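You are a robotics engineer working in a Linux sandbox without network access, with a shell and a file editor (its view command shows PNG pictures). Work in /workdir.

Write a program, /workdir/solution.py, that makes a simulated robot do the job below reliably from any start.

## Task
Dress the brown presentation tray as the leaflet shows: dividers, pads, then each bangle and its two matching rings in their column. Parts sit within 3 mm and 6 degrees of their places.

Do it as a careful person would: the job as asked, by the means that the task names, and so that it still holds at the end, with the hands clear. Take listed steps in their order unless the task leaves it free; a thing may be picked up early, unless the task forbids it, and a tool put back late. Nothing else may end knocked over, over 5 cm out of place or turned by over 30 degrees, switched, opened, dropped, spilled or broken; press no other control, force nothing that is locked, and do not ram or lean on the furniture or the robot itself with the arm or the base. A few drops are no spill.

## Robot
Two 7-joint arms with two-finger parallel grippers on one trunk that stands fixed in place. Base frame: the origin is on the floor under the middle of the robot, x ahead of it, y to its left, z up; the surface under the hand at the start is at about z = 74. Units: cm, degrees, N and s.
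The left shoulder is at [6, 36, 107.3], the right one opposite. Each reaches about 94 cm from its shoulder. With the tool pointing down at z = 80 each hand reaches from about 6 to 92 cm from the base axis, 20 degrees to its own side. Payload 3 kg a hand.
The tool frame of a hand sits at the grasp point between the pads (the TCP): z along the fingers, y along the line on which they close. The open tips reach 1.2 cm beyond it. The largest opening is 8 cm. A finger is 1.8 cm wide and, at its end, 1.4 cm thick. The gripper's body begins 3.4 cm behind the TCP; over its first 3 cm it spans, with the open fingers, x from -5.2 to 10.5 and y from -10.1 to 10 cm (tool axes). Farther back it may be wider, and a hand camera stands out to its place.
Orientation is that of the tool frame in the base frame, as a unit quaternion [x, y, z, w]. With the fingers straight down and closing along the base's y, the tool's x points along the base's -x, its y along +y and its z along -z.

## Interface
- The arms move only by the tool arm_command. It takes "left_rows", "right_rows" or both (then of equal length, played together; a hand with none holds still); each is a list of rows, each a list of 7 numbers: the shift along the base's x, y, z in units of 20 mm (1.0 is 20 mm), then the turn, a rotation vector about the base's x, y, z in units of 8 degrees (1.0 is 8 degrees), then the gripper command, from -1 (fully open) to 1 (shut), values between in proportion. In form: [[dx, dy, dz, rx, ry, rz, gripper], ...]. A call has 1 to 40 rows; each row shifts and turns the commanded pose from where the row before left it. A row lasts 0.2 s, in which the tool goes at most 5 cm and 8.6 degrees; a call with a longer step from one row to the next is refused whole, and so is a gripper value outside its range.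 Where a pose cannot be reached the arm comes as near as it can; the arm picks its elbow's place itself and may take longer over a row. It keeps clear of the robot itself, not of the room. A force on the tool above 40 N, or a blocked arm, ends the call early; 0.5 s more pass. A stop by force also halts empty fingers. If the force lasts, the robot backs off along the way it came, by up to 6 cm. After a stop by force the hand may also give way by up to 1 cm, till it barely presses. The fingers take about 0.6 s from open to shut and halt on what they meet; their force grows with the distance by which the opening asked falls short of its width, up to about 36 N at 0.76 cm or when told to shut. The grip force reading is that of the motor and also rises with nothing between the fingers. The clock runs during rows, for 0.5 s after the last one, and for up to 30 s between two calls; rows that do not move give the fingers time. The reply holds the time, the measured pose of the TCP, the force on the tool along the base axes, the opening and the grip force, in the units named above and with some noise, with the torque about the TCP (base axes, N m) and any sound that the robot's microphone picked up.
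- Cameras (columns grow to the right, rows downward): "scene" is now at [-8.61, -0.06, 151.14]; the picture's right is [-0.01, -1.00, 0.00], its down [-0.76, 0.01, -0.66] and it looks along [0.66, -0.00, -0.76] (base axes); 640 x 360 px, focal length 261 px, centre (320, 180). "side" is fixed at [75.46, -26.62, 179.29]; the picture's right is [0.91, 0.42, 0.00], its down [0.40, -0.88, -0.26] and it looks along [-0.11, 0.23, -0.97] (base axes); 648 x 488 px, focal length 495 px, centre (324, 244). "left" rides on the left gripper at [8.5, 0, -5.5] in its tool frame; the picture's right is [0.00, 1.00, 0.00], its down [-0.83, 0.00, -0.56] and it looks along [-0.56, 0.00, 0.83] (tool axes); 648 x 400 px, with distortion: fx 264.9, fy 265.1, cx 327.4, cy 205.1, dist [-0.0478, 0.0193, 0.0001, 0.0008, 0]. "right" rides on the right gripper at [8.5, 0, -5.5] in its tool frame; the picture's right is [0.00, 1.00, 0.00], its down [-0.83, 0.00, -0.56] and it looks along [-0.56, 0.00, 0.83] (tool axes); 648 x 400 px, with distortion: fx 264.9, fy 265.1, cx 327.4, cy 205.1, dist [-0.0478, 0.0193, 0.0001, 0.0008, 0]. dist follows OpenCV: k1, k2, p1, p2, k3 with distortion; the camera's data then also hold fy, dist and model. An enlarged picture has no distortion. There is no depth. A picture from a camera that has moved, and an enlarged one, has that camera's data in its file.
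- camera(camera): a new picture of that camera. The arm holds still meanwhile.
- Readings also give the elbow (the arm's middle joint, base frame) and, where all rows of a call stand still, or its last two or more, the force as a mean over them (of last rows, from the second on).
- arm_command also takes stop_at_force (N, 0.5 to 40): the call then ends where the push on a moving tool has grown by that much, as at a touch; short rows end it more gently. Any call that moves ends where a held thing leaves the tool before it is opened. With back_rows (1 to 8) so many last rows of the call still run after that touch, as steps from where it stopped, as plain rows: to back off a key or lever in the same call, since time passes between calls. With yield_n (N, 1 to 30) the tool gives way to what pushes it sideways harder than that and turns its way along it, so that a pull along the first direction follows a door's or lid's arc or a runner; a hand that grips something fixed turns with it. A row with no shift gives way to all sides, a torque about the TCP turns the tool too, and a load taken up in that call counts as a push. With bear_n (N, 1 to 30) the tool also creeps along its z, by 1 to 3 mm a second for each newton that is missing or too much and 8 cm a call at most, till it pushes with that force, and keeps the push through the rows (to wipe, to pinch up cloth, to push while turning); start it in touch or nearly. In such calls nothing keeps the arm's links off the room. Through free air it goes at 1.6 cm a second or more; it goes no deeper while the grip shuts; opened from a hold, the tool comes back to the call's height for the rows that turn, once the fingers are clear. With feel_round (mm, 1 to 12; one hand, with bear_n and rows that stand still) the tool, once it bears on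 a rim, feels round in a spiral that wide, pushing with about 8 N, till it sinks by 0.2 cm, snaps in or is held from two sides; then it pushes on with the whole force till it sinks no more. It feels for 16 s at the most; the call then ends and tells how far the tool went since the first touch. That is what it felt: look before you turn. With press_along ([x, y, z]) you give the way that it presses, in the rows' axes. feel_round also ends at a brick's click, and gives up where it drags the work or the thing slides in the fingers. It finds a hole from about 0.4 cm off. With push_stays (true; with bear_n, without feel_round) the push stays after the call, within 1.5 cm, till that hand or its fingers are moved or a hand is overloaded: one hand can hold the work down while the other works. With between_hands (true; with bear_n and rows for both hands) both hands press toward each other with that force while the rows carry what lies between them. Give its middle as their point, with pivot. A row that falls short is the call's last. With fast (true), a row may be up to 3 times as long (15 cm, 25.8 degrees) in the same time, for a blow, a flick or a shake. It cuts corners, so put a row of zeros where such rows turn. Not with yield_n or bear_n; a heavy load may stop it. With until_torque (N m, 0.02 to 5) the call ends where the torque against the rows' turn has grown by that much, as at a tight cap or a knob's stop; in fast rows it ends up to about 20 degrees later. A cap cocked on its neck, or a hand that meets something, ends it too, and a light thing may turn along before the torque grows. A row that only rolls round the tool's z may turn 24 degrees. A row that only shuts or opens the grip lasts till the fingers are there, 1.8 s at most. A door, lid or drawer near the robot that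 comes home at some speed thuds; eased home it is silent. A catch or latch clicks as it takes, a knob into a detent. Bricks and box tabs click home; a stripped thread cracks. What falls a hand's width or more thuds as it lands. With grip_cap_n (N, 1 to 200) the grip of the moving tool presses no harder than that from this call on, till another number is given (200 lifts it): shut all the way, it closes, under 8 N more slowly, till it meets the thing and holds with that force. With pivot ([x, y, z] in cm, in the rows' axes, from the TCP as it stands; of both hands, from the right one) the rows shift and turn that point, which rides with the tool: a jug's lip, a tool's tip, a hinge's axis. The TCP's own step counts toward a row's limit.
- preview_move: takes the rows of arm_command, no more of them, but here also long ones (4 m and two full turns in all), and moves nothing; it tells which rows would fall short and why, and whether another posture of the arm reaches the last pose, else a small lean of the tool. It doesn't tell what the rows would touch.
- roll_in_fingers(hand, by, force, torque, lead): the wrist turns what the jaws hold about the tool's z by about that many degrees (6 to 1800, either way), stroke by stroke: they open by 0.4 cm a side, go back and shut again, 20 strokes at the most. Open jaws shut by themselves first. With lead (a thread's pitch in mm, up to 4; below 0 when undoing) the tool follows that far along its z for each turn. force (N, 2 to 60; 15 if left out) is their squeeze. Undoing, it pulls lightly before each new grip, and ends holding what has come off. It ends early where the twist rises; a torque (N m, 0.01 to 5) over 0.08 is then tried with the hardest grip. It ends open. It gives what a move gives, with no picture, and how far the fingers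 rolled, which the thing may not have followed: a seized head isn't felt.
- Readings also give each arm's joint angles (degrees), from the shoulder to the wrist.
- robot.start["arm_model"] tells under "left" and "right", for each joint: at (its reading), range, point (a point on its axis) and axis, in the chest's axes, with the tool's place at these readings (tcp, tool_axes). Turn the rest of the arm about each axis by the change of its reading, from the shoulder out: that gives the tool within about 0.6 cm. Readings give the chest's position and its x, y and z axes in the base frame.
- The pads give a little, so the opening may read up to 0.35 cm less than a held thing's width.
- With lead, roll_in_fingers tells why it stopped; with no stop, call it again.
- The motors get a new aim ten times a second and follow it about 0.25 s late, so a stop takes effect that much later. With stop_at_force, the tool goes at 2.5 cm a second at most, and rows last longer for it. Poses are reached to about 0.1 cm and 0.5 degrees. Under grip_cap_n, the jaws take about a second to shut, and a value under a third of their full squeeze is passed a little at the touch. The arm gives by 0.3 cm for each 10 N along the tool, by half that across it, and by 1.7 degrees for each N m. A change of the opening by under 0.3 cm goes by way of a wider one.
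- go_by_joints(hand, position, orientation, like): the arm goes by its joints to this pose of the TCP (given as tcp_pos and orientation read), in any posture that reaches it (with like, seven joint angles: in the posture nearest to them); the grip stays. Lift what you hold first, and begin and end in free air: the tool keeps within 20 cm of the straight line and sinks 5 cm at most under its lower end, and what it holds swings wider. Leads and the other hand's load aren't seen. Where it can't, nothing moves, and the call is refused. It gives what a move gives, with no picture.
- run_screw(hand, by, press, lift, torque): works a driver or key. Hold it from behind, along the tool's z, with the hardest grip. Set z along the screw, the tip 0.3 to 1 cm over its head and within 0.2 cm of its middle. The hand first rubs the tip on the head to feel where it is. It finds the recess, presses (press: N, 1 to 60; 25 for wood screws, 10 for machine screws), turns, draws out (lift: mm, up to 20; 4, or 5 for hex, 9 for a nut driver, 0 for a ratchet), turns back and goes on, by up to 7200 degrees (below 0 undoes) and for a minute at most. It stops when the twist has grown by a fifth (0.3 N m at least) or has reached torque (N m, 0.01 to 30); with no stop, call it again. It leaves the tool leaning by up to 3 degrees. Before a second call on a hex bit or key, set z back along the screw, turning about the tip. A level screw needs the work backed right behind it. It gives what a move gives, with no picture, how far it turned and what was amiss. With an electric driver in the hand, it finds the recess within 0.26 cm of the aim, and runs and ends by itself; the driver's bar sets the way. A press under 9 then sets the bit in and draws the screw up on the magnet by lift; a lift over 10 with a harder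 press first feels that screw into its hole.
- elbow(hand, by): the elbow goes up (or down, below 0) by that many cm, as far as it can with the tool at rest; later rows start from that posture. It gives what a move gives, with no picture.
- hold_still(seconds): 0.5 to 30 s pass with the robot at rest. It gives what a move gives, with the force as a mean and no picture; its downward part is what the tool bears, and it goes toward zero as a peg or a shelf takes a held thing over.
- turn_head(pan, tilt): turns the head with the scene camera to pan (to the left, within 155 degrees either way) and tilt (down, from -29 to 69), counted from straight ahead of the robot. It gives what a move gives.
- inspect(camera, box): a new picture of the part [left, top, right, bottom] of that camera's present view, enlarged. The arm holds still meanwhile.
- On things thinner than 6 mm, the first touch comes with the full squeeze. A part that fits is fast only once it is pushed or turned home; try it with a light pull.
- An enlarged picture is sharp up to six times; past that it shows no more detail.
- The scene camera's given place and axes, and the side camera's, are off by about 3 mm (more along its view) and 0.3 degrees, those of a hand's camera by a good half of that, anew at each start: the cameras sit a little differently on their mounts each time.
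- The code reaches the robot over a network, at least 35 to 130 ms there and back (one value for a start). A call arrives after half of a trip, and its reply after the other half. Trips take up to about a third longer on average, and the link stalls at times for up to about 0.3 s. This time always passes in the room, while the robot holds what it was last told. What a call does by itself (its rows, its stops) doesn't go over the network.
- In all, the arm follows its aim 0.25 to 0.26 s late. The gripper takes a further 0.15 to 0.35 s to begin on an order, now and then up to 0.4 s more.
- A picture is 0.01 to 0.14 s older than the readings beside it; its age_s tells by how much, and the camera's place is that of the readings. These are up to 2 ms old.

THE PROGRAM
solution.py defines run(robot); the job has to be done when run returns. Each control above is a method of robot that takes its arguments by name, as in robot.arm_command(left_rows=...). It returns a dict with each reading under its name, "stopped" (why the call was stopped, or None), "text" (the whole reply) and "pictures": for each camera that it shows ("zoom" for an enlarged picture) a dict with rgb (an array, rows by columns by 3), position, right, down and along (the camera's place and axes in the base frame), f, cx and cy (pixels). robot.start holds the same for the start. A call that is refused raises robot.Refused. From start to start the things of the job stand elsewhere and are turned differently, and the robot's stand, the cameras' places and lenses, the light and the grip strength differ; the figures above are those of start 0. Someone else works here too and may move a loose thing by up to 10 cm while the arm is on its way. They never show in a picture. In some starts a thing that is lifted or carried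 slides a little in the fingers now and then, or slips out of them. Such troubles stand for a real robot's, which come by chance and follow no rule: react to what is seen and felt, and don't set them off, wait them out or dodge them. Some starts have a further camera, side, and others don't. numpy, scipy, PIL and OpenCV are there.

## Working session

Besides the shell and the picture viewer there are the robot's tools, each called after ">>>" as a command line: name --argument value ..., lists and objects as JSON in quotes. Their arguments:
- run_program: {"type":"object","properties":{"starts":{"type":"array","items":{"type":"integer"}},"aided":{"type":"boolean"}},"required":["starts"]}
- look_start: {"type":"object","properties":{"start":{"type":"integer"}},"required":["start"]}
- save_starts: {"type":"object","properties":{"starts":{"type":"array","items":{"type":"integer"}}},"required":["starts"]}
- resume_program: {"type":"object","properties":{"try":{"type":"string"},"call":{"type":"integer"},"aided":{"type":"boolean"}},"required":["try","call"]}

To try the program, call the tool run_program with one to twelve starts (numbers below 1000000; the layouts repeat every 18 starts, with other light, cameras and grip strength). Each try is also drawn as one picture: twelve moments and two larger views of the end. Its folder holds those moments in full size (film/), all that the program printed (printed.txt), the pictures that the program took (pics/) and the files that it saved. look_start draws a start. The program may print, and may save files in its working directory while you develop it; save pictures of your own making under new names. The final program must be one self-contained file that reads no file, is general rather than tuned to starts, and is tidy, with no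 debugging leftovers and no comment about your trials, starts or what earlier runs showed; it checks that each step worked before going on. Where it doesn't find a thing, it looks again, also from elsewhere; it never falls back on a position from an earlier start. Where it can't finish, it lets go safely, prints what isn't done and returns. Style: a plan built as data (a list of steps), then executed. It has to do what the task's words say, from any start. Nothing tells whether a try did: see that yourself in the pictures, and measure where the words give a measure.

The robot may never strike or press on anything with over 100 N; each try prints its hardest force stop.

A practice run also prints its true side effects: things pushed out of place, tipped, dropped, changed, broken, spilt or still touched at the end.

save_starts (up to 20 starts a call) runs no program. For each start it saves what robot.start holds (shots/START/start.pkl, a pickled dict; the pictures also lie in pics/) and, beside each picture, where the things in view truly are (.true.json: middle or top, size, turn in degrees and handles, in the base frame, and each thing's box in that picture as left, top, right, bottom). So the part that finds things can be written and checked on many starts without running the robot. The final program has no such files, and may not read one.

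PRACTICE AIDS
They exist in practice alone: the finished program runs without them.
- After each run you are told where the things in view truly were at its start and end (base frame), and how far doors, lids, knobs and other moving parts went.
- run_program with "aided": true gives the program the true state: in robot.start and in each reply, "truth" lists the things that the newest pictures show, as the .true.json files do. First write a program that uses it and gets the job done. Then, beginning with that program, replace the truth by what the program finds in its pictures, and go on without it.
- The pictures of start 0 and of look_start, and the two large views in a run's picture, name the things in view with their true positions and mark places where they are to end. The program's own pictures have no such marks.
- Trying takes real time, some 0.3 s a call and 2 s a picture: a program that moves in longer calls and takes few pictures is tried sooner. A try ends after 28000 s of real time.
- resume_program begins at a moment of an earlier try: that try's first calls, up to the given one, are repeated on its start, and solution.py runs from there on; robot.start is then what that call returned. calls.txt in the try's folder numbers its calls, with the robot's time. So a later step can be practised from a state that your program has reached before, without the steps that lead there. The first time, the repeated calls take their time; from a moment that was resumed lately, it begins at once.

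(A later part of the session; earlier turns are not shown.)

```bash
cd /workdir && cat src/c_vision.py
```

```text
# ------------------------------------------------------------------ pictures

def tones(rgb):
    """log(red / green), log(green / blue) and log(green) of each pixel."""
    red, green, blue = np.moveaxis(np.log(np.asarray(rgb, np.float32) + 10), -1, 0)
    return np.stack([red - green, green - blue, green], -1)


def white_of(picture):
    """A camera's colour cast, from the bright part of a wide picture."""
    pixels = np.asarray(picture["rgb"])[::4, ::4].reshape(-1, 3)
    pixels = tones(pixels[pixels.max(1) <= max(250, np.median(pixels.max(1)))])
    return np.median(pixels[pixels[:, 2] >= np.percentile(pixels[:, 2], 85)], 0) * [1, 1, 0]


class View:
    """A picture with its camera and its edges. mount corrects the camera's given place."""

    def __init__(self, picture, mount, white, camera="scene"):
        self.white, self.camera = white, camera
        self.rgb = np.asarray(picture["rgb"], np.uint8)
        self.height, self.width = self.rgb.shape[:2]
        self.lens = np.array([[picture["f"], 0, picture["cx"] - 0.5],
                              [0, picture.get("fy", picture["f"]), picture["cy"] - 0.5], [0, 0, 1]], float)
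        if picture.get("dist") is not None:
            maps = cv2.initUndistortRectifyMap(self.lens, np.array(picture["dist"], float), None, self.lens,
                                               (self.width, self.height), cv2.CV_32FC1)
            self.rgb = cv2.remap(self.rgb, *maps, cv2.INTER_LANCZOS4, borderMode=cv2.BORDER_REPLICATE)
        self.tones = tones(cv2.GaussianBlur(self.rgb, (0, 0), 0.6)) - white
        axes = np.array([picture["right"], picture["down"], picture["along"]], float).T
        self.given = pose(picture["position"], Rotation.from_matrix(axes).as_matrix())
        self.pose = nudged(self.given, mount)
        self.covered = np.zeros((self.height, self.width), np.uint8)
        image = cv2.GaussianBlur(np.log(self.rgb.astype(np.float32) + 50), (0, 0), 0.8)
        gx, gy = cv2.Scharr(image, -1, 1, 0) / 32, cv2.Scharr(image, -1, 0, 1) / 32
        self.tensor = np.dstack([(gx * gx).sum(2), (gx * gy).sum(2), (gy * gy).sum(2)])
        self.faint = max(4 * float(np.median(self.tensor[..., 0] + self.tensor[..., 2])), 0.012 ** 2)
        self.maps = {}

    @property
    def eye(self):
        return self.pose[:3, 3]

    def rays(self, vectors):
        """Homogeneous pixels."""
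        return vectors @ (self.pose[:3, :3] @ self.lens.T)

    def project(self, points):
        rays = self.rays(points - self.eye)
        return rays[..., :2] / np.maximum(rays[..., 2:], 0.1)

    def pixel_size(self, point):
        return max(float((point - self.eye) @ self.pose[:3, 2]), 1.0) / self.lens[0, 0]

    def shows(self, pixels, border=3):
        u, v = np.round(pixels[..., 0]).astype(int), np.round(pixels[..., 1]).astype(int)
        inside = (u >= border) & (u < self.width - border) & (v >= border) & (v < self.height - border)
        return inside & (self.covered[np.clip(v, 0, self.height - 1), np.clip(u, 0, self.width - 1)] == 0)

    def hull(self, points):
        return cv2.convexHull(np.clip(self.project(points), -9999, 9999).astype(np.int32))

    def cover(self, points):
        cv2.fillConvexPoly(self.covered, self.hull(points), 1)

    def enlarged(self, robot, points):
        """A new, enlarged picture of these points, from a camera that hasn't moved since this one."""
        pixels = self.project(points)
        low = np.clip(pixels.min(0) - 3, 0, [self.width - 24, self.height - 24])
        high = np.clip(pixels.max(0) + 3, low + 24, [self.width, self.height])
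        reply = robot.inspect(camera=self.camera, box=[int(v) for v in (*low, *high)])
        return View(reply["pictures"]["zoom"], difference(self.given, self.pose), self.white, self.camera)

    def tinted(self, colour):
        (a, b), (c, d), _ = TINTS[colour]
        return (self.tones[..., 0] > a) & (self.tones[..., 0] < b) & (self.tones[..., 1] > c) & (self.tones[..., 1] < d)

    def sample(self, image, points, blockers=()):
        """The image's values at those of the points that are in sight."""
        pixels = self.project(points)
        seen = self.shows(pixels)
        for other in blockers:
            seen &= ~other.hides(points, self.eye)
        u, v = np.round(pixels[seen]).astype(int).T
        return image[v, u]

    @staticmethod
    def energy(tensor, normal_x, normal_y):
        """The squared contrast across an edge, and the same less that along the edge."""
        across = tensor[..., 0] * normal_x ** 2 + 2 * tensor[..., 1] * normal_x * normal_y + tensor[..., 2] * normal_y ** 2
        return across, np.maximum(across - 3 * (tensor[..., 0] + tensor[..., 2] - across), 0)

    def edge_maps(self, slack):
        """For twelve directions, one under the other: how well an edge runs that way within slack pixels."""
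        if slack not in self.maps:
            disc = cv2.getStructuringElement(cv2.MORPH_ELLIPSE, (2 * slack + 1, 2 * slack + 1))
            maps = []
            for angle in np.arange(12) * np.pi / 12:
                energy = self.energy(self.tensor, np.float32(np.cos(angle)), np.float32(np.sin(angle)))[1]
                strength = cv2.blur(energy / (energy + np.float32(4 * self.faint)), (3, 3))
                strength = cv2.GaussianBlur(cv2.dilate(strength, disc), (0, 0), 0.5 + slack / 2)
                maps.append(strength - 0.5 * cv2.GaussianBlur(strength, (0, 0), 4 + 3 * slack))
            maps = np.array(maps)
            maps[:, self.covered > 0] = maps[:, 0] = maps[:, -1] = maps[:, :, 0] = maps[:, :, -1] = 0.1
            self.maps[slack] = maps.reshape(-1, self.width)
        return self.maps[slack]

    def edges_near(self, pixels, normals, reach, keep=5):
        """The offsets and strengths of the best edges along each normal."""
        t = np.arange(-np.ceil(reach) - 1, np.ceil(reach) + 1.1, 0.5)
        q = (pixels[:, None] + t[:, None] * normals[:, None]).astype(np.float32)
        tensor = sum(cv2.remap(self.tensor, q[..., 0] - np.float32(s * normals[:, 1:]), q[..., 1] + np.float32(s * normals[:, :1]),
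                               cv2.INTER_CUBIC, borderMode=cv2.BORDER_REPLICATE) for s in (-1, 0, 1)) / 3
        across, energy = self.energy(tensor, normals[:, :1], normals[:, 1:])
        g = np.sqrt(np.maximum(across, 1e-12))
        before, at, after = g[:, :-2], g[:, 1:-1], g[:, 2:]
        strength = energy / (energy + self.faint) * np.sqrt(g / cv2.dilate(g, np.ones((1, 17))))
        strength = strength[:, 1:-1] * ((at > before) & (at >= after) & self.shows(q[:, 1:-1], 1))
        offset = t[1:-1] + 0.25 * np.clip((before - after) / np.minimum(before - 2 * at + after, -1e-9), -2, 2)
        best = np.argsort(-strength, 1)[:, :keep]
        return np.take_along_axis(offset, best, 1), np.take_along_axis(strength, best, 1)

    def outline(self, shape, T, count, blockers=()):
        """The shape's visible edge points: in its own axes, as pixels, and their normals there."""
        local, along = shape.outline(apply(inverse(T), self.eye), count)
        points = apply(T, local)
        seen = (points - self.eye) @ self.pose[:3, 2] > 1
        for other in blockers:
            seen &= ~other.hides(points, self.eye)
        pixels = self.project(points[seen])
        tangent = unit(self.project(apply(T, local + 1e-3 * along)[seen]) - pixels)
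        return local[seen], pixels, tangent[:, ::-1] * [-1, 1]


def agreement(shape, view, axes, places, step, blockers):
    """How well the outline of a shape that is turned so lies on edges, at each of some places near each other."""
    middle, rays = places.mean(0), view.rays(places - view.eye).astype(np.float32)
    local, _, normals = view.outline(shape, pose(middle, axes), 64, blockers)
    if len(local) < 8:
        return np.zeros(len(places))
    maps = view.edge_maps(int(np.clip(round(0.45 * step / view.pixel_size(middle)), 1, 9)))
    way = np.round(np.arctan2(normals[:, 1], normals[:, 0]) * 12 / np.pi).astype(int) % 12
    u, v, depth = (np.add.outer(a, b) for a, b in zip(rays.T, view.rays(local @ axes.T).T.astype(np.float32)))
    depth = np.maximum(depth, np.float32(0.1))
    v = np.clip(v / depth, 0, view.height - 1) + (way * view.height).astype(np.float32)
    return cv2.remap(maps, u / depth, v, cv2.INTER_NEAREST, borderMode=cv2.BORDER_REPLICATE).mean(1)


def search(shape, views, turns, places, step, blockers=(), best=1, apart=2.0):
    """The best poses among all the turns at all the places."""
    places = places[views[0].shows(views[0].project(places), -40)]
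    if not len(places):
        return []
    size = min(np.linalg.norm(places.mean(0) - views[0].eye) * 0.3, 100 * step)
    cells = np.unique(((places[:, :2] - places[:, :2].min(0)) // size).astype(int) @ [1000, 1], return_inverse=True)[1]
    scores, which = np.zeros(len(places)), np.zeros(len(places), int)
    for cell in range(cells.max() + 1):
        members = np.flatnonzero(cells == cell)
        for k, axes in enumerate(turns):
            score = sum(agreement(shape, view, axes, places[members], step, blockers) for view in views)
            better = score > scores[members]
            scores[members[better]], which[members[better]] = score[better], k
    found = []
    while len(found) < best and scores.max() > 0:
        k = int(scores.argmax())
        found.append(pose(places[k], turns[which[k]]))
        scores[np.linalg.norm(places - places[k], axis=1) < apart] = 0
    return found


# quality: the share of the visible edges that the pictures show; seen: the share of them in view
Fit = namedtuple("Fit", "pose quality seen")
Evidence = namedtuple("Evidence", "slope offset strength noise weight")
CREDIBLE, OUTLINE_POINTS = 0.38, 260


def gather(shape, T, frame, view, spread, blockers):
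    """Edges near the outline, and how the outline moves with a nudge of a frame in T (and of the camera)."""
    local, pixels, normals = view.outline(shape, T, OUTLINE_POINTS, blockers)
    shown = view.shows(pixels)
    if shown.sum() < 10:
        return None
    local, pixels, normals = local[shown], pixels[shown], normals[shown]
    moved = [nudged(T @ frame, step) @ inverse(frame) for step in 1e-3 * np.eye(6)]
    if len(spread) > 6:
        moved += [view.pose @ inverse(nudged(view.pose, step)) @ T for step in 1e-3 * np.eye(6)]
    slope = np.stack([((view.project(apply(M, local)) - pixels) * normals).sum(1) * 1e3 for M in moved], 1)
    if shape.high[1] < 0.2 and abs(unit(apply(inverse(T), view.eye))[1]) < 0.25:
        slope[:, [0, 2, 4]] = 0         # a plate seen edge-on shows only where its plane is
    if shape.high.max() < 1.5:          # a small, shiny thing's size doesn't tell how far away it is
        sight = unit(view.eye - T[:3, 3]) @ (T @ frame)[:3, :3]
        slope[:, :3] -= np.outer(slope[:, :3] @ sight, sight)
    noise = float(np.hypot(0.45, 0.014 / view.pixel_size(apply(T, local.mean(0)))))
    reach = np.clip(2 * np.percentile(np.linalg.norm(slope * spread, axis=1), 90) + 3 * noise, 3, 40)
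    offset, strength = view.edges_near(pixels, normals, reach)
    return Evidence(slope, offset, strength, np.full(len(local), noise), np.full(len(local), 50.0 / OUTLINE_POINTS))


def settle(evidence, centre, doubt, spread, starts):
    """The step that lays the outline best on the edges, under a prior (centre, doubt)."""
    slope, offset, strength, noise, weight = (np.concatenate(part) for part in zip(*evidence))
    steps = np.random.default_rng(0).normal(size=(starts, len(centre))) * spread
    steps[0] = 0
    width = max(0.5 * np.median(np.linalg.norm(slope * spread, axis=1) / noise), 1.0)
    pairs = (slope[:, :, None] * slope[:, None]).reshape(len(slope), -1)
    for blur in [*np.geomspace(min(width, 8.0), 1.0, 6), 1.0, 1.0]:
        moved = steps @ slope.T
        match, target = np.zeros_like(moved), np.zeros_like(moved)
        for at, strong in zip(offset.T, strength.T):
            value = strong * np.exp(-0.25 * np.minimum(np.square((moved - at) / (blur * noise), dtype=np.float32), 60))
            match, target = np.maximum(match, value), np.where(value > match, at, target)
        pull = match * weight / (blur * noise) ** 2
        stiffness = (pull @ pairs).reshape(len(steps), len(centre), -1) + np.diag(doubt ** -2.0)
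        steps = np.linalg.solve(stiffness, ((pull * target) @ slope + centre / doubt ** 2)[..., None])[..., 0]
    score = match @ weight - 0.25 * (((steps - centre) / doubt) ** 2).sum(1)
    best = int(score.argmax())
    return steps[best], float(match[best].mean())


def refine(shape, start, views, doubt, blockers=(), frame=np.eye(4)):
    """The pose that fits the views best. doubt: how far it may be from start, along and about the frame's axes."""
    doubt = np.array(doubt, float)
    T, quality, seen = start, 0.0, 0.0
    for share, starts in ((1.0, 60), (0.35, 20), (0.05, 1)):
        evidence = [e for e in (gather(shape, T, frame, view, doubt * share, blockers) for view in views) if e]
        if not evidence:
            return Fit(T, 0.0, 0.0)
        step, quality = settle(evidence, difference(T @ frame, start @ frame), doubt, doubt * share, starts)
        T, seen = nudged(T @ frame, step) @ inverse(frame), max(len(e.noise) for e in evidence) / OUTLINE_POINTS
    return Fit(T, quality, seen)


def refine_at_rest(shape, start, views, doubt, blockers):
    """The same for a thing that lies level, unless leaning fits clearly better."""
    if tilt_of(start) > 40:
        return refine(shape, start, views, doubt, blockers)
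    level = refine(shape, pose(start[:3, 3], yaw=yaw_of(start)), views, (*doubt[:3], 0.4, 0.4, doubt[5]), blockers)
    if tilt_of(start) < 5 and not 0.15 < level.quality < 0.72:
        return level
    leaning = max((refine(shape, T, views, doubt, blockers) for T in (start, level.pose)), key=lambda fit: fit.quality)
    return leaning if leaning.quality > level.quality + 0.05 else level


def calibrate(shape, start, views):
    """The pose of a thing at rest, and the camera's mount, from views taken at several poses."""
    T, mount, quality = start, np.zeros(6), 0.0
    doubt = np.array([1, 1, 1, 0.15, 0.15, 3, 0.2, 0.2, 0.2, 0.2, 0.2, 0.2])
    spread = np.array([0.15, 0.15, 0.15, 0.1, 0.1, 0.3, 0.15, 0.15, 0.15, 0.15, 0.15, 0.15])
    for share, starts in ((1.0, 40), (0.5, 20), (0.1, 1), (0.05, 1)):
        for view in views:
            view.pose = nudged(view.given, mount)
        evidence = [e for e in (gather(shape, T, np.eye(4), view, spread * share, ()) for view in views) if e]
        if not evidence:
            break
        step, quality = settle(evidence, np.r_[difference(T, start), -mount], doubt, spread * share, starts)
        T, mount = nudged(T, step[:6]), mount + step[6:]
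    return Fit(T, quality, 1.0), mount


def colour_of(thing, view, blockers):
    """The colour that the thing shows, or "" where its surface doesn't look as it should."""
    kind, skin = thing.kind, thing.kind.shape.skin
    radius = np.hypot(skin[:, 0], skin[:, 1])
    points = apply(thing.pose, skin)
    facing = ~thing.hides(points, view.eye, -0.03)
    if kind in PADS and abs(unit(view.eye - thing.place) @ thing.pose[:3, 2]) > 0.4:
        blank = (skin[:, 2] > 3.1) & (radius < 1.9) if kind is BANGLE_PAD else (skin[:, 2] < 0.1) & (radius < 2.9)
        contrast = view.sample(view.tensor, points[blank & facing], blockers) @ [1, 0, 1]
        if len(contrast) > 20 and np.percentile(contrast, 90) > max(2 * view.faint, (0.45 * view.pixel_size(thing.place)) ** 2):
            return ""
    points = points[facing & (radius > radius.min() + 0.1) if kind in BANDS else facing]
    shares = {}
    for colour in kind.colours:
        mask = view.tinted(colour)
        inside = view.sample(mask, points, blockers)
        shares[colour] = inside.sum() / max(len(inside), 8) / TINTS[colour][2] * (1.7 if kind is BANGLE else 1)
        if kind in BANDS:
            around = apply(thing.pose, Lathe.spun((radius.max() + 0.7, 0), np.arange(0, 6.2, 0.2)))
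            shares[colour] *= view.sample(mask, around, [thing]).sum() < 12
    colour = max(shares, key=shares.get)
    return colour if shares[colour] > 1 else ""


def turns_of(kind, any_way):
    """How a thing may lie, in groups, each with what it adds to its height: as usual, or any way that it can come to rest."""
    step = 4 if kind in DIVIDERS else 8

    def all_round(*rolls):
        return [turn([0, 0, angle]) @ turn(roll) for roll in rolls for angle in range(0, 360, step)]

    level = [turn([0, 0, angle]) for angle in np.arange(0, kind.period or 1, step)]
    if not any_way:
        return [(level, 0)]
    if kind in DIVIDERS:
        return [(level, 0), (all_round([30, 0, 0], [60, 0, 0]), 0), (all_round([90, 0, 0]), 0)]
    tilts, ways = ((25, 50, 90), 30) if kind in BANDS else ((20,), 60)
    leans = [turn(turn([0, 0, way]) @ [tilt, 0, 0]) for tilt in tilts for way in range(0, 360, ways)]
    tipped = [(all_round([113, 0, 0]), 3), (all_round([0, 135, 0]), 3)] if kind is RING_PAD else []
    return [(level, 0), ([lean @ axes for lean in leans for axes in level], 0), *tipped]


def recognise(kind, T, view, blockers, doubt):
    """The thing that the view shows near T, or None."""
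    fit = refine_at_rest(kind.shape, T, [view], doubt, blockers)
    thing = Thing(kind, fit.pose, quality=fit.quality * min(1.0, fit.seen / 0.5))
    if thing.quality > CREDIBLE - 0.08 * (kind in BANDS) and not any(clash(thing, other) for other in blockers):
        thing.colour = colour_of(thing, view, blockers)
    return thing if thing.colour and not is_echo(thing, view, blockers) else None


def is_echo(seen, view, blockers):
    """Whether a sighting would hide a known thing of its colour that shows better than it does."""
    return any(refine(other.kind.shape, other.pose, [view], (0.2, 0.2, 0.1, 1, 1, 1),
                      [thing for thing in blockers if thing is not other]).quality > seen.quality
               for other in blockers if other.colour == seen.colour and seen.hides(other.points, view.eye).mean() > 0.3)


def spot(kind, view, places, step, blockers, count, any_way=False, height_doubt=0.8):
    """The things of a kind that the view shows at any of the places."""
    size = float(kind.shape.high[:2].max())
    reach = int(min(size, 3.5 if kind in BANDS else 1.5) / view.pixel_size(places.mean(0))) + 1
    tinted = np.any([view.tinted(colour) for colour in kind.colours], 0).astype(np.uint8)
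    near = cv2.dilate(cv2.medianBlur(tinted, 3), np.ones((2 * reach + 1, 2 * reach + 1), np.uint8))
    places = places[view.shows(view.project(places))]
    places = places[view.sample(near, places) > 0]
    for other in blockers:
        if other.kind is LEAFLET:
            places = places[~other.hides(places, view.eye, 0.5 * min(size, 3.5))]
    lean = 3 if kind in DIVIDERS and not any_way else 8
    found = [recognise(kind, T, view, blockers, (0.6, 0.6, height_doubt, lean, lean, 4))
             for turns, lift in turns_of(kind, any_way)
             for T in search(kind.shape, [view], turns, places + [0, 0, lift], step, blockers, count, min(size, 2.0))]
    return [thing for thing in found if thing]


def triangulate(divider, views, blockers):
    """The best fit of a divider that may have come to rest on other things, sloping and rolled any way."""
    shape, yaw = divider.kind.shape, np.degrees(np.arctan2(divider.pose[1, 0], divider.pose[0, 0]))
    turns = [turn([0, 0, yaw + flip + swing]) @ turn([0, pitch, 0]) @ turn([roll, 0, 0])
             for flip, swing, pitch, roll in grid((0, 180), span(-9, 9, 3), span(-15, 15, 3), span(0, 120, 30))]
    places = divider.place + grid(span(-3.5, 3.5, 0.5), span(-3.5, 3.5, 0.5), span(-2, 4, 0.5))
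    starts = [divider.pose, *search(shape, views, turns, places, 0.6, blockers, 5, 1.0)]
    return max((refine(shape, T, views, (0.4, 0.4, 0.4, 12, 2, 2), blockers) for T in starts), key=lambda fit: fit.quality)


def stains(thing, view, places, others):
    """The few places at which a thing's colour shows most, apart from the other things that have it."""
    mask = view.tinted(thing.colour).astype(np.float32)
    for other in others:
        if other.colour == thing.colour or other.kind is LEAFLET:
            cv2.fillConvexPoly(mask, view.hull(apply(other.pose, 1.15 * other.kind.shape.skin)), 0)
    size = int(2 * thing.kind.shape.high[0] / view.pixel_size(thing.place)) + 1
    places = places[view.shows(view.project(places))]
    shares = view.sample(cv2.blur(mask, (size, size)), places)
    for _ in range(3):
        if shares.max(initial=0) > 0.06:
            place = places[shares.argmax()]
            shares[np.linalg.norm(places - place, axis=1) < 3] = 0
            yield place


def clash(a, b):
    """Whether a sighting claims the room of another thing."""
    if np.linalg.norm(a.place - b.place) > 35:
        return False
    if a.kind is b.kind is RING:
        return np.linalg.norm(a.place - b.place) < 1.6
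    if b.kind is LEAFLET:
        return b.holds(a.points).any()
    if b.kind is TRAY:
        return a.kind in DIVIDERS and b.holds(a.points, 0.5).mean() > 0.45 and tilt_of(a.pose) < 45
    if a.kind in BANDS and b.kind in PADS or b.kind in BANDS and a.kind in PADS:
        band, pad = (a, b) if a.kind in BANDS else (b, a)
        return pad.holds(band.points, -0.35).mean() > 0.25
    margin = 0.5 if a.kind in DIVIDERS and b.kind in DIVIDERS else 0.1
    return max(a.holds(b.points, margin).mean(), b.holds(a.points, margin).mean()) > 0.15
```

```bash
cd /workdir && cat src/a_geom.py src/b_parts.py
```

```text
import itertools
from collections import namedtuple
from dataclasses import dataclass, field

import cv2
import numpy as np
from scipy.spatial import cKDTree
from scipy.spatial.transform import Rotation


# ------------------------------------------------------------------ poses (4 x 4; cm and degrees)

def turn(vector):
    return Rotation.from_rotvec(vector, degrees=True).as_matrix()


def turn_vector(matrix):
    return Rotation.from_matrix(matrix).as_rotvec(degrees=True)


def pose(place=(0, 0, 0), axes=None, yaw=0.0):
    T = np.eye(4)
    T[:3, :3] = turn([0, 0, yaw]) if axes is None else axes
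    T[:3, 3] = place
    return T


def inverse(T):
    return np.linalg.inv(T)


def apply(T, points):
    return np.asarray(points, float) @ T[:3, :3].T + T[:3, 3]


def nudged(T, step):
    """T moved by a shift and a turn vector, both in its own axes."""
    return T @ pose(step[:3], turn(step[3:]))


def shifted(T, shift):
    return pose(shift) @ T


def difference(A, B):
    """The step for which nudged(A, step) is B."""
    D = inverse(A) @ B
    return np.r_[D[:3, 3], turn_vector(D[:3, :3])]


def within(step, distance, angle):
    return np.linalg.norm(step[:3]) < distance and np.linalg.norm(step[3:]) < angle


def yaw_of(T):
    return float(np.degrees(np.arctan2(T[1, 0] - T[0, 1], T[0, 0] + T[1, 1])))


def tilt_of(T):
    return float(np.degrees(np.arccos(np.clip(abs(T[2, 2]), 0, 1))))


def wrapped(angle, period=360.0):
    return (angle + period / 2) % period - period / 2


def unit(v):
    return v / (np.linalg.norm(v, axis=-1, keepdims=True) + 1e-12)


def span(low, high, step):
    return np.linspace(low, high, int(np.ceil((high - low) / step - 1e-9)) + 1)


def either_way(angles):
    return [0] + [sign * angle for angle in angles for sign in (1, -1)]


def grid(*axes):
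    return np.stack(np.meshgrid(*axes, indexing="ij"), -1).reshape(-1, len(axes))


# ------------------------------------------------------------------ shapes

class Box:
    def __init__(self, x, y, z):
        self.low, self.high = np.sort(np.array([x, y, z], float), axis=1).T

    def holds(self, points, margin=0.0):
        return ((points > self.low - margin) & (points < self.high + margin)).all(-1)

    def edges(self, spacing):
        """Rows of: point, direction, the normals on either side, sharpness, length."""
        rows, axes = [], np.eye(3)
        middle, half = (self.low + self.high) / 2, (self.high - self.low) / 2
        for k, a, b in itertools.product(range(3), (-1, 1), (-1, 1)):
            n1, n2 = a * axes[(k + 1) % 3], b * axes[(k + 2) % 3]
            count = max(1, round(2 * half[k] / spacing))
            for t in (np.arange(count) + 0.5) / count * 2 - 1:
                rows.append(np.r_[middle + (n1 + n2 + t * axes[k]) * half, axes[k], n1, n2, 1, 2 * half[k] / count])
        return np.array(rows)

    def skin(self, spacing):
        points = grid(*[span(a, b, spacing) for a, b in zip(self.low, self.high)])
        return points[~self.holds(points, -1e-6)]


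class Lathe:
    """A body of revolution about z. Its profile of (radius, z) runs counter-clockwise."""

    def __init__(self, profile, y=0.0, smooth=()):
        self.profile, self.axis, self.smooth = np.array(profile, float), np.array([0, y, 0.0]), smooth
        radius, z = self.profile[:, 0].max(), self.profile[:, 1]
        self.low, self.high = self.axis + [-radius, -radius, z.min()], self.axis + [radius, radius, z.max()]
        self.sides = np.roll(self.profile, -1, 0) - self.profile
        self.normals = unit(self.sides[:, ::-1] * [1, -1])

    def holds(self, points, margin=0.0):
        r, z = np.hypot(points[..., 0], points[..., 1] - self.axis[1]), points[..., 2]
        inside = np.ones(r.shape, bool)
        for start, side, normal in zip(self.profile, self.sides, self.normals):
            if start[0] > 0 or side[0] > 0:
                inside &= (r - start[0]) * normal[0] + (z - start[1]) * normal[1] < margin
        return inside

    @staticmethod
    def spun(pair, angles):
        return np.stack([pair[0] * np.cos(angles), pair[0] * np.sin(angles), np.full(len(angles), pair[1])], 1)

    def edges(self, spacing):
        count = 8 * max(5, round(self.high[0] * np.pi / 4 / spacing))
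        angles, half, ones = np.arange(count) * 2 * np.pi / count, np.pi / count, np.ones((count, 1))
        rows = []
        for k, (corner, side, normal) in enumerate(zip(self.profile, self.sides, self.normals)):
            if corner[0] > 0:
                rows.append(np.hstack([self.axis + self.spun(corner, angles), self.spun((1, 0), angles + np.pi / 2),
                                       self.spun(self.normals[k - 1], angles), self.spun(normal, angles),
                                       ones * (k not in self.smooth), ones * 2 * half * corner[0]]))
            if corner[0] > 0 and normal[0] > 0.1:
                pieces = max(1, round(np.linalg.norm(side) / spacing))
                for t in (np.arange(pieces) + 0.5) / pieces:
                    rows.append(np.hstack([self.axis + self.spun(corner + t * side, angles), self.spun(unit(side), angles),
                                           self.spun(normal, angles - half), self.spun(normal, angles + half),
                                           ones * 0, ones * np.linalg.norm(side) / pieces]))
        return np.vstack(rows)

    def skin(self, spacing):
        rows = []
        for corner, side in zip(self.profile, self.sides):
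            for t in span(0, 1, spacing / np.linalg.norm(side))[:-1]:
                pair = corner + t * side
                rows.append(self.axis + self.spun(pair, span(0, 2 * np.pi, spacing / max(pair[0], spacing))[:-1]))
        return np.vstack(rows)


class Shape:
    """A union of solids, with the edges that a camera can see of it.

    stress gives each edge point its weight, so that telling features count for more.
    """

    def __init__(self, solids, spacing=0.15, stress=None, rounding=0.0):
        self.solids, self.rounding = solids, rounding
        self.low = np.min([s.low for s in solids], 0)
        self.high = np.max([s.high for s in solids], 0)
        self.corners = grid(*zip(self.low, self.high))
        self.skin = np.vstack([s.skin(max(0.3, 2 * spacing)) for s in solids])
        rows = np.vstack([s.edges(spacing) for s in solids])
        point, n1, n2 = rows[:, 0:3], rows[:, 6:9], rows[:, 9:12]
        free = np.ones(len(rows), bool)
        for a, b in ((n1, n2), (n2, n1)):
            free &= ~self.holds(point + 0.02 * a - 0.01 * b) & ~self.holds(point + 0.02 * a + 0.01 * b)
        if stress:
            rows[:, 13] *= stress(point)
        self.rows = rows[free & (rows[:, 13] > 0)]

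    def holds(self, points, margin=0.0):
        inside = np.zeros(points.shape[:-1], bool)
        for solid in self.solids:
            inside |= solid.holds(points, margin)
        return inside

    def hides(self, points, eye, margin):
        """Whether the shape, grown by margin, lies between each point and the eye."""
        hidden = np.zeros(len(points), bool)
        ray = eye - points + 1e-9
        origins, slowness = points.T.copy(), 1 / ray.T.copy()
        for solid in [self, *self.solids]:
            a, b = ((bound[:, None] - origins) * slowness for bound in (solid.low - margin, solid.high + margin))
            enter, leave = np.minimum(a, b).max(0, initial=0), np.maximum(a, b).min(0, initial=1)
            hit = np.flatnonzero((enter < leave) & ~hidden)
            if len(hit) and isinstance(solid, Lathe):
                t = np.linspace(enter[hit], leave[hit], 24)
                hit = hit[solid.holds(points[hit] + t[..., None] * ray[hit], margin).any(0)]
            if solid is not self:
                hidden[hit] = True
            elif not len(hit):
                break
        return hidden

    def outline(self, eye, count):
        """About count points, evenly spread on the edges seen from the eye, and their directions."""
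        point, along, n1, n2, sharp, length = np.split(self.rows, [3, 6, 9, 12, 13], 1)
        sight = unit(eye - point)
        f1, f2 = (sight * n1).sum(1), (sight * n2).sum(1)
        seen = ((f1 > 0) != (f2 > 0)) | ((sharp[:, 0] > 0) & (np.minimum(f1, f2) > 0.03))
        seen = np.flatnonzero(seen)
        seen = seen[~self.hides(point[seen], eye, -0.025)]
        run = np.cumsum(length[seen, 0] * np.linalg.norm(np.cross(along[seen], sight[seen]), axis=1))
        if len(seen):
            seen = seen[np.unique(np.searchsorted(run, (np.arange(count) + 0.5) / count * run[-1]))]
        point, along, n1, n2 = point[seen], along[seen], n1[seen], n2[seen]
        across = unit(np.cross(along, sight[seen]))
        across *= np.sign((across * (n1 + n2)).sum(1, keepdims=True))
        across = np.where((np.minimum(f1, f2)[seen] > 0)[:, None], unit(n1 + n2), across)
        return point + self.rounding * sharp[seen] * (across - n1 - n2), along


# ------------------------------------------------------------------ the things of the job
# Each has its origin in the middle of its underside, except for the round ones (their middle)
# and the tray (the middle of its floor).

TABLE_Z, MAT_THICKNESS = 74.0, 1.0
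PITCH, RIM, FLOOR = 7.5, 1.8, 0.5
DIVIDER_HEIGHT, PAD_SIDE, PAD_HEIGHT, PEG_OFFSET = 2.5, 7.1, 1.0, 1.8


def tray_shape(divided=False):
    inner_x, inner_y, wall, groove, slot = 7.35, 11.1, 0.9, 0.4, 0.18
    z = (-FLOOR, RIM)
    solids = [Box((-inner_x, inner_x), (-inner_y, inner_y), (-FLOOR, 0))]
    for s in (-1, 1):
        solids.append(Box((s * (inner_x + groove), s * (inner_x + wall)), (-inner_y - wall, inner_y + wall), z))
        solids.append(Box((-inner_x - groove, inner_x + groove), (s * (inner_y + groove), s * (inner_y + wall)), z))
        for y in ((-inner_y, -PITCH / 2 - slot), (-PITCH / 2 + slot, PITCH / 2 - slot), (PITCH / 2 + slot, inner_y)):
            solids.append(Box((s * inner_x, s * (inner_x + groove)), y, z))
        for x in ((-inner_x - groove, -slot), (slot, inner_x + groove)):
            solids.append(Box(x, (s * inner_y, s * (inner_y + groove)), z))
        if divided:
            solids.append(Box((-7.675, 7.675), (s * PITCH / 2 - 0.15, s * PITCH / 2 + 0.15), (0, DIVIDER_HEIGHT)))
    if divided:
        solids.append(Box((-0.15, 0.15), (-11.425, 11.425), (0, DIVIDER_HEIGHT)))
    return Shape(solids, stress=lambda p: p[:, 2] > RIM - 0.01)


def divider_shape(length, notches, notch_on_top):
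    """It lies along its x."""
    lower, upper = (0, DIVIDER_HEIGHT / 2), (DIVIDER_HEIGHT / 2, DIVIDER_HEIGHT)
    whole, cut = (lower, upper) if notch_on_top else (upper, lower)
    ends = [-length / 2] + [x + s * 0.19 for x in notches for s in (-1, 1)] + [length / 2]
    solids = [Box((-length / 2, length / 2), (-0.15, 0.15), whole)]
    solids += [Box(x, (-0.15, 0.15), cut) for x in zip(ends[::2], ends[1::2])]
    return Shape(solids, spacing=0.06, stress=lambda p: np.where(np.abs(p[:, :1] - ends).min(1) < 0.01, 4, 1))


def pad_shape(posts):
    base = Box((-PAD_SIDE / 2, PAD_SIDE / 2), (-PAD_SIDE / 2, PAD_SIDE / 2), (0.08, PAD_HEIGHT))
    return Shape([base] + posts, stress=lambda p: np.where(p[:, 2] > PAD_HEIGHT + 0.01, 2, 1), rounding=0.08)


def post(radius, shoulder, top_radius, top, y=0.0):
    return Lathe([(0, 0.5), (radius, 0.5), (radius, shoulder), (top_radius, top), (0, top)], y, smooth=(2, 3))


def band_shape(inner, edge, outer, half):
    belly = outer - (outer - edge) / 4
    profile = [(inner, -half), (edge, -half), (belly, -half / 2), (outer, 0), (belly, half / 2), (edge, half), (inner, half)]
    return Shape([Lathe(profile, smooth=(1, 2, 3, 4, 5))])


# rest: height of the origin over what it lies on; period: the turn after which it looks the same
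Kind = namedtuple("Kind", "name shape rest period colours")
RESINS = ("red", "yellow", "green")
LONG = Kind("long divider", divider_shape(22.85, (-PITCH / 2, PITCH / 2), True), 0.0, 180, ("pink",))
SHORT = Kind("short divider", divider_shape(15.35, (0,), False), 0.0, 180, ("pink",))
BANGLE_PAD = Kind("bangle pad", pad_shape([post(2.5, 2.95, 2.33, 3.2)]), 0.0, 90, ("cream",))
RING_PAD = Kind("ring pad", pad_shape([post(0.75, 3.2, 0.41, 4.0, s * PEG_OFFSET) for s in (-1, 1)]), 0.0, 180, ("cream",))
BANGLE = Kind("bangle", band_shape(2.9, 3.19, 3.3, 0.8), 0.8, 0, RESINS)
RING = Kind("ring", band_shape(0.88, 1.1, 1.17, 0.38), 0.4, 0, RESINS)
TRAY = Kind("tray", tray_shape(), FLOOR, 180, ())
DIVIDED_TRAY = tray_shape(divided=True)
LEAFLET = Kind("leaflet", Shape([Box((0, 0.05), (-21, 21), (0, 29.7))], spacing=0.4), 0.0, 360, ())
MAT = Kind("mat", Shape([Box((-13.9, 13.9), (-42, 42), (0, MAT_THICKNESS))], spacing=0.3), 0.0, 180, ())
DIVIDERS, PADS, BANDS = (LONG, SHORT), (BANGLE_PAD, RING_PAD), (BANGLE, RING)

# What the dividers and the rings stand in at first, in their own axes.
RACK = Kind("rack", Shape([Box((s * 4.8, s * 6.6), (-1.7, 1.7), (-0.25, 0.8)) for s in (-1, 1)]), 0.25, 180, ())
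STAND = Kind("stand", Shape([Lathe([(0, -1.4), (0.9, -1.4), (0.9, -0.4), (0, -0.4)])]), 1.4, 0, ())
HOLDERS = {LONG.name: RACK, SHORT.name: RACK, RING.name: STAND}

# Ranges of log(red / green) and log(green / blue) against white, and the share of a thing that has to show them.
TINTS = {"red": ((0.3, 2.0), (-0.3, 0.17), 0.17),
         "yellow": ((0.02, 0.3), (0.33, 2.0), 0.34),
         "green": ((-2.0, -0.06), (-0.03, 0.6), 0.17),
         "pink": ((0.07, 0.27), (-0.12, 0.12), 0.45),
         "cream": ((-0.15, 0.15), (-0.13, 0.17), 0.6)}


@dataclass(eq=False)
class Thing:
    kind: Kind
    pose: np.ndarray
    colour: str = ""
    quality: float = 1.0

    @property
    def place(self):
        return self.pose[:3, 3]

    @property
    def points(self):
        return apply(self.pose, self.kind.shape.skin)

    def holds(self, points, margin=0.0):
        return self.kind.shape.holds(apply(inverse(self.pose), points), margin)

    def hides(self, points, eye, margin=0.08):
        back = inverse(self.pose)
        return self.kind.shape.hides(apply(back, points), apply(back, eye), margin)


def copies(kind, T, step=15):
    """The poses that look the same as T."""
    return [T @ pose(yaw=angle) for angle in np.arange(0, 360, kind.period or step)]


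def nearest_copy(kind, T, like):
    angle = yaw_of(inverse(T) @ like)
    return T @ pose(yaw=angle - wrapped(angle, kind.period) if kind.period else angle)
```

```bash
cd /workdir && cat src/d_hand.py src/e_bench.py
```

```text
# ------------------------------------------------------------------ the hands
# A hand's pose has its origin at the TCP, z back along the fingers, y along the line on which they
# close and x away from the camera.

FLIP = np.diag([-1.0, 1.0, -1.0])
UP = np.array([0.0, 0.0, 1.0])
CAMERA, SIGHT = np.array([-8.5, 0.0, 5.5]), np.array([0.56, 0.0, -0.83])
TIPS, WIDEST, FULL_STRETCH = 1.2, 8.0, 71.2
BODY = [Box((-2.6, 2.6), (-10.2, 10.2), (3.5, 12)), Box((-11, -2), (-1.6, 1.6), (5, 10.5)),
        Box((2, 5.4), (-4, 4), (4.5, 8.5)), Box((-7.5, 7.5), (-7.5, 7.5), (11, 26))]


class Trouble(Exception):
    """Something didn't go as planned."""


def finger(opening, side):
    pieces = ((0.0, 1.45, (-TIPS, 0.8)), (0.4, 2.05, (0.8, 2.1)), (0.0, 2.65, (2.1, 3.5)))
    return [Box((-0.9, 0.9), (side * (opening / 2 + a), side * (opening / 2 + b)), z) for a, b, z in pieces]


def corners_of(boxes, margin=0.0):
    return np.vstack([grid(*zip(box.low - margin, box.high + margin)) for box in boxes])


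class Hand:
    def __init__(self, robot, side):
        self.robot, self.side, self.sign = robot, side, 1 if side == "left" else -1
        self.shoulder = np.array(robot.start["chest position"]) + [6, 36 * self.sign, 0]
        self.home = pose(self.shoulder + [34, 6 * self.sign, 3])
        self.white = white_of(robot.start["pictures"][side])
        self.mount = np.zeros(6)
        self.read(robot.start)
        self.aim, self.opening = self.pose, min(self.width, WIDEST)

    def read(self, reply):
        axes = Rotation.from_quat(reply[self.side + "_orientation"]).as_matrix()
        self.pose = pose(reply[self.side + "_tcp_pos"], axes @ FLIP)
        self.elbow = np.array(reply[self.side + "_elbow"])
        self.width = reply[self.side + "_width"]
        self.force = np.array(reply[self.side + "_contact_force"])
        self.moment = np.array(reply[self.side + "_moment"])

    @property
    def place(self):
        return self.pose[:3, 3]

    # What the arm can do.

    def bearing(self, point):
        return float(np.degrees(np.arctan2(point[1] - self.shoulder[1], point[0] - self.shoulder[0])))

    def twist(self, H):
        """The last joint's angle from the middle of its range."""
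        return wrapped(yaw_of(H) - self.bearing(H[:3, 3]) + 45 * self.sign)

    def heading(self, H):
        """The yaw, counted the way that the last joint has to turn."""
        return self.twist(H) + self.bearing(H[:3, 3]) - 45 * self.sign

    def stretch(self, H):
        """The distance from the shoulder to the wrist."""
        flange = H[:3, 3] + 20.7 * H[:3, 2] - self.shoulder
        along = flange @ H[:3, 2]
        return float(np.hypot(along, np.linalg.norm(flange - along * H[:3, 2]) - 8.8))

    def reaches(self, H):
        return H[2, 2] > 0.6 and 22 < self.stretch(H) < FULL_STRETCH and abs(self.twist(H)) < 145

    def path(self, A, B, stride):
        """The poses after A up to B, a row apart."""
        yaws = np.array([self.heading(A), self.heading(B)])
        tilts = np.array([turn_vector(H[:3, :3] @ turn([0, 0, -yaw])) for H, yaw in zip((A, B), yaws)])
        angle = np.hypot(np.ptp(yaws), np.linalg.norm(tilts[1] - tilts[0]))
        count = int(max(np.linalg.norm(B[:3, 3] - A[:3, 3]) / stride, angle / 7.5)) + 1
        shares = [np.array([1 - k / count, k / count]) for k in range(1, count + 1)]
        return [pose(s @ [A[:3, 3], B[:3, 3]], turn(s @ tilts) @ turn([0, 0, s @ yaws])) for s in shares]

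    def rows(self, poses):
        grip = float(np.clip(1 - 2 * self.opening / WIDEST, -1, 1))
        return [[*map(float, (B[:3, 3] - A[:3, 3]) / 2), *map(float, turn_vector(B[:3, :3] @ A[:3, :3].T) / 8), grip]
                for A, B in zip(poses, poses[1:])]

    def can_follow(self, targets):
        poses = [self.aim]
        for target in targets:
            poses += self.path(poses[-1], target, 100)[::-8][::-1]
        try:
            reply = self.robot.preview_move(**{self.side + "_rows": self.rows(poses)})
        except self.robot.Refused:
            return True
        return "fall short" not in reply["text"]

    # Moves.

    def play(self, poses, **options):
        """Runs the poses as rows, and keeps track of the pose that the arm is aiming at. Tells what stopped it."""
        reply = self.robot.arm_command(**{self.side + "_rows": self.rows([self.aim] + poses)}, **options)
        self.read(reply)
        start, self.aim = self.aim, poses[-1]
        error = difference(self.aim, self.pose)
        if reply["stopped"] or "bear_n" in options or not within(error, 0.7, 3):
            self.aim = self.pose
        elif np.linalg.norm(self.aim[:3, 3] - start[:3, 3]) > 1 and np.linalg.norm(self.force) < 2.5:
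            self.aim = nudged(self.aim, 0.3 * error)
        return reply["stopped"]

    def go(self, *targets, stride=3.5, rest=0):
        """Moves through free air."""
        for waypoints in (targets, targets[-1:]):
            poses = []
            for target in waypoints:
                poses += self.path(poses[-1] if poses else self.aim, target, stride)
            poses += poses[-1:] * rest
            for first in range(0, len(poses), 40):
                stopped = self.play(poses[first:first + 40])
                if stopped:
                    raise Trouble(stopped.split(";")[0])
            error = difference(targets[-1], self.pose)
            if within(error, 0.7, 3):
                return
            if not within(error, 3, 12):
                break
        raise Trouble(f"the {self.side} arm fell short")

    def steady(self, target):
        """Works the small error of a move out, as far as the joints' friction lets it."""
        for _ in range(5):
            error = (target[:3, 3] - self.place) * [1, 1, 0]
            if np.linalg.norm(error) < 0.06:
                return
            self.play([shifted(self.aim, 0.6 * error)] * 2)

    def feel(self, target, force=4.0):
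        """Moves slowly to the target, or till it touches something. Tells whether it did."""
        start = self.aim
        stride = max(0.25, np.linalg.norm(target[:3, 3] - start[:3, 3]) / 30)
        stopped = self.play(self.path(start, target, stride)[:39] + [target], stop_at_force=force)
        if stopped:
            way = target[:3, 3] - start[:3, 3]
            share = np.clip((self.place - start[:3, 3]) @ way / (way @ way + 1e-9), 0, 1)
            on_line = nudged(start, share * difference(start, target))
            if np.linalg.norm(on_line[:3, 3] - self.place) < 0.4:
                self.aim = on_line
        return bool(stopped)

    def grip(self, opening, **options):
        self.opening = opening
        self.play([self.aim], **options)

    def raise_elbow(self):
        """Undoes the elbow's drift to one side, where it would come near the wall or block the head's view."""
        sideways = unit(np.cross(UP, self.place - self.shoulder))
        if abs((self.elbow - self.shoulder) @ sideways) > 7:
            self.read(self.robot.elbow(hand=self.side, by=20))
            self.aim = self.pose

    def look(self):
        """A picture from the hand's camera, with the fingers masked."""
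        view = View(self.robot.camera(camera=self.side)["pictures"][self.side], self.mount, self.white, self.side)
        for side in (-1, 1):
            view.cover(apply(self.pose, corners_of(finger(self.width, side), 0.1)))
        return view


# ------------------------------------------------------------------ what is known about the bench

WORK_AREA = ((-34, 28), (-48, 54))      # where things are looked for, in the tray's axes
HAND_ROOM = (47, 60)                    # to either side of the tray: where hands prefer to stay, and have to


class Bench:
    def __init__(self, robot, plan):
        self.robot, self.plan = robot, plan
        self.white, self.mount = white_of(robot.start["pictures"]["scene"]), np.zeros(6)
        self.tray = self.mat = self.leaflet = self.overview = None
        self.floor = TABLE_Z + MAT_THICKNESS + FLOOR
        self.loose, self.placed, self.holders = [], {}, []
        self.mirages = []               # sightings that a closer look didn't bear out

    def things(self, but=None):
        everything = [self.tray, self.mat, self.leaflet, *self.holders, *self.placed.values(), *self.loose]
        return [thing for thing in everything if thing and thing is not but]

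    def blockers(self, but=None):
        return [thing for thing in self.things(but) if thing.kind not in (MAT, RACK, STAND)]

    @property
    def table(self):
        return self.floor - FLOOR - MAT_THICKNESS

    def places(self, kind, xs, ys, step, lift=0.0):
        """A grid in the tray's axes, at the heights at which a thing rests on the table, the mat, the tray or a pad."""
        points = apply(self.tray.pose, grid(span(*xs, step), span(*ys, step), [-FLOOR / 2]))
        lift += kind.rest + FLOOR * self.tray.holds(points)
        for pad in self.placed.values():
            if pad.kind in PADS:
                lift += PAD_HEIGHT * pad.holds(points + UP, 0.2)
            if pad.kind is BANGLE_PAD and kind is RING:
                lift += (pad.kind.shape.high[2] - PAD_HEIGHT) * pad.holds(points + 2 * UP)
        points[:, 2] = self.table + MAT_THICKNESS / 2
        on_mat = self.mat.holds(points) if self.mat else 0.5
        points[:, 2] = self.table + MAT_THICKNESS * on_mat + lift
        return points

    def places_near(self, kind, point, radius, step, lift=0.0):
        x, y, _ = apply(inverse(self.tray.pose), point)
        return self.places(kind, (x - radius, x + radius), (y - radius, y + radius), step, lift)

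    def resting_place(self, kind, point):
        return self.places_near(kind, point, 0, 1)[0]

    def is_in_tray(self, thing):
        return (np.abs(apply(inverse(self.tray.pose), thing.place)) < TRAY.shape.high + [1, 1, 3]).all()

    def likelihood(self, seen, but=None):
        """A sighting's quality, less something if it hangs in the air, or stands in a way that it seldom would."""
        points = seen.points
        gap = min(cKDTree(self.points_near(seen.place, but)).query(points)[0].min(), points[:, 2].min() - self.table)
        leaning = 10 < tilt_of(seen.pose) < 75
        return seen.quality - 0.15 * max(gap - 0.5, 0) - leaning * (0.1 if seen.kind in DIVIDERS else 0.04)

    # The scene camera.

    def zoom(self, points):
        return self.overview.enlarged(self.robot, points)

    def find_tray(self):
        """The tray's pose as the head sees it, turning if need be."""
        turns = [turn([0, 0, angle]) for angle in range(-45, 46, 3)]
        for head in (None, (0, 50), (25, 45), (-25, 45)):
            if head:
                self.robot.turn_head(pan=head[0], tilt=head[1])
            self.overview = View(self.robot.camera(camera="scene")["pictures"]["scene"], self.mount, self.white)
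            places = grid(span(35, 95, 0.6), span(-35, 35, 0.6), [self.floor])
            if self.leaflet:
                places = places[~self.leaflet.hides(places, self.overview.eye)]
            for rough in search(TRAY.shape, [self.overview], turns, places, 0.6, best=3, apart=4):
                view = self.zoom(apply(rough, TRAY.shape.corners * [1.8, 1.5, 1]))
                near = rough[:3, 3] + grid(span(-3, 3, 0.2), span(-3, 3, 0.2), [0])
                close = [turn([0, 0, yaw_of(rough) + angle]) for angle in range(-4, 5, 2)]
                for T in search(TRAY.shape, [view], close, near, 0.2):
                    fit = refine(TRAY.shape, T, [view], (0.4, 0.4, 0.02, 0.05, 0.05, 1.5))
                    if fit.quality > 0.45:
                        return fit.pose
        raise Trouble("the tray isn't to be seen")

    def find_furniture(self):
        """The tray, the mat and the leaflet, which the hands have to keep clear of."""
        self.tray = Thing(TRAY, self.find_tray())
        view = self.overview

        def best(kind, turns, xs, doubt):
            places = apply(self.tray.pose, grid(span(*xs, 0.5), span(-16, 16, 0.5), [-FLOOR - MAT_THICKNESS]))
            for T in search(kind.shape, [view], [self.tray.pose[:3, :3] @ axes for axes in turns], places, 0.5):
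                fit = refine(kind.shape, T, [view], doubt)
                return Thing(kind, fit.pose) if fit.quality > CREDIBLE else None

        self.mat = best(MAT, [np.eye(3)], (-8, 6), (0.5, 0.5, 0.05, 0.05, 0.05, 0.5))
        leans = [turn([0, 0, yaw]) @ turn([0, lean, 0]) for yaw in range(-12, 13, 3) for lean in range(17, 36, 3)]
        self.leaflet = best(LEAFLET, leans, (9, 32), (0.7, 0.5, 0.05, 0.3, 2, 2))

    def correct(self, tray):
        """Moves the scene camera, and what it has found, so that the tray that it saw is where the hands saw it."""
        shift = pose(self.tray.place - tray[:3, 3])
        self.overview.pose = shift @ self.overview.pose
        self.mount = difference(self.overview.given, self.overview.pose)
        for thing in self.things(self.tray):
            thing.pose = shift @ thing.pose
        self.floor = self.tray.place[2]

    def move_tray(self, T):
        """What is in the tray goes along."""
        motion = T @ inverse(self.tray.pose)
        for thing in self.placed.values():
            thing.pose = motion @ thing.pose
        self.tray.pose = T

    def follow_tray(self, views):
        """Measures the tray anew, since it slides on the mat. Tells whether the views show it."""
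        level = pose([*self.tray.place[:2], self.floor], yaw=yaw_of(self.tray.pose))
        shape, blockers = TRAY.shape, self.blockers(self.tray)
        dividers = [thing for thing in self.placed.values() if thing.kind in DIVIDERS]
        if len(dividers) == 3:
            shape, blockers = DIVIDED_TRAY, [thing for thing in blockers if thing not in dividers]
        best, score = None, 0.53
        for wider in (1, 3, 6):
            fit = refine(shape, level, views, (0.25 * wider, 0.25 * wider, 0.1, 0.1, 0.1, 0.6 * wider), blockers)
            if fit.quality > score + 0.02 and fit.seen > 0.15:
                best, score = fit, fit.quality
            if score > 0.7:
                break
        if best:
            self.move_tray(best.pose)
        return bool(best)

    def tray_view(self, hand):
        """An enlarged picture of the tray and what is over it, made to agree with the last measure of the tray."""
        view = self.zoom(apply(self.tray.pose, grid((-9, 11), (-15, 15), (0, 14))))
        for box in BODY + finger(hand.width, -1) + finger(hand.width, 1):
            view.cover(apply(hand.pose, corners_of([box], 0.1)))
        fit = refine(TRAY.shape, self.tray.pose, [view], (0.2, 0.2, 0.02, 0.05, 0.05, 0.3), self.blockers(self.tray))
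        if fit.quality > CREDIBLE:
            view.pose = self.tray.pose @ inverse(fit.pose) @ view.pose
        return view

    def survey(self, kinds, look, near, any_way=False):
        """Goes over the work area, from near on, till no thing of these kinds is missing.

        look gives a picture of some points, or None.
        """
        found = []
        xs, ys = (np.linspace(*limits, count + 1) for limits, count in zip(WORK_AREA, (2, 3)))
        tiles = list(itertools.product(zip(xs, xs[1:]), zip(ys, ys[1:])))
        tiles.sort(key=lambda tile: np.linalg.norm(apply(self.tray.pose, [*np.mean(tile, 1), 0]) - near))
        for x, y in tiles:
            wanted = [kind for kind in kinds if any(self.missing(kind, colour) > 0 for colour in kind.colours)]
            view = wanted and look(apply(self.tray.pose, grid(x + np.array([-5, 8]), y + np.array([-9, 9]), [-1.5])))
            for kind in wanted if view else ():
                step = 0.25 if kind is RING else 0.4
                standing = kind is RING and not self.holders
                places = self.places(kind, x, y, step, STAND.rest - kind.rest if standing else 0.5 * any_way)
                found += spot(kind, view, places, step, self.blockers(), 9 if kind is RING else 5, any_way, 0.25 + any_way)
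            self.take_in([thing for thing in found if thing.quality > 0.55])
        self.take_in([thing for thing in found if not any(clash(thing, mirage) for mirage in self.mirages)])

    def take_in(self, found):
        """Keeps the best sightings that are still wanted and leave room for each other."""
        for thing in sorted(found, key=self.likelihood, reverse=True):
            if self.missing(thing.kind, thing.colour) > 0 and not any(clash(thing, other) for other in self.loose):
                thing.pose[2, 3] = max(thing.place[2], self.resting_place(thing.kind, thing.place)[2])
                self.loose.append(thing)

    def matching(self, kind, colour):
        return [thing for thing in self.loose if thing.kind is kind and thing.colour == colour]

    def missing(self, kind, colour):
        wanted = [step for step in self.plan if step.kind is kind and step.colour == colour and step.name not in self.placed]
        return len(wanted) - len(self.matching(kind, colour))

    # Room for a hand.

    def points_near(self, point, but=None, radius=19.0):
        points = np.vstack([thing.points for thing in self.things(but)])
        distance = np.linalg.norm(points[:, :2] - point[:2], axis=1)
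        return points[(distance < 9) | ((distance < radius) & (points[:, 2] > point[2] + 0.5))]

    def crowding(self, H, opening, points):
        """How far a hand at H comes into the room that it should leave to the things and the table."""
        boxes = finger(opening, -1) + finger(opening, 1) + BODY
        margins = np.array([0.2] * 6 + [0.8, 1.5, 1.0, 1.5])
        low, high = np.array([box.low for box in boxes]), np.array([box.high for box in boxes])
        corners = apply(H, np.where(grid(*[[0, 1]] * 3)[:, None], high, low))
        gaps = corners[..., 2].min(0) - self.table
        local = apply(inverse(H), points[points[:, 2] > (self.table + gaps - margins).min()]).T.astype(np.float32, order="C")
        for k, (middle, half) in enumerate(np.stack([high + low, high - low], 1).astype(np.float32)[..., None] / 2):
            gaps[k] = (np.abs(local - middle) - half).max(0).min(initial=gaps[k])
        aside = np.abs(apply(inverse(self.tray.pose), corners)[..., 1]).max()
        return np.maximum(margins - gaps, 0).sum() + 0.02 * max(aside - HAND_ROOM[0], 0) + max(aside - HAND_ROOM[1], 0)
```

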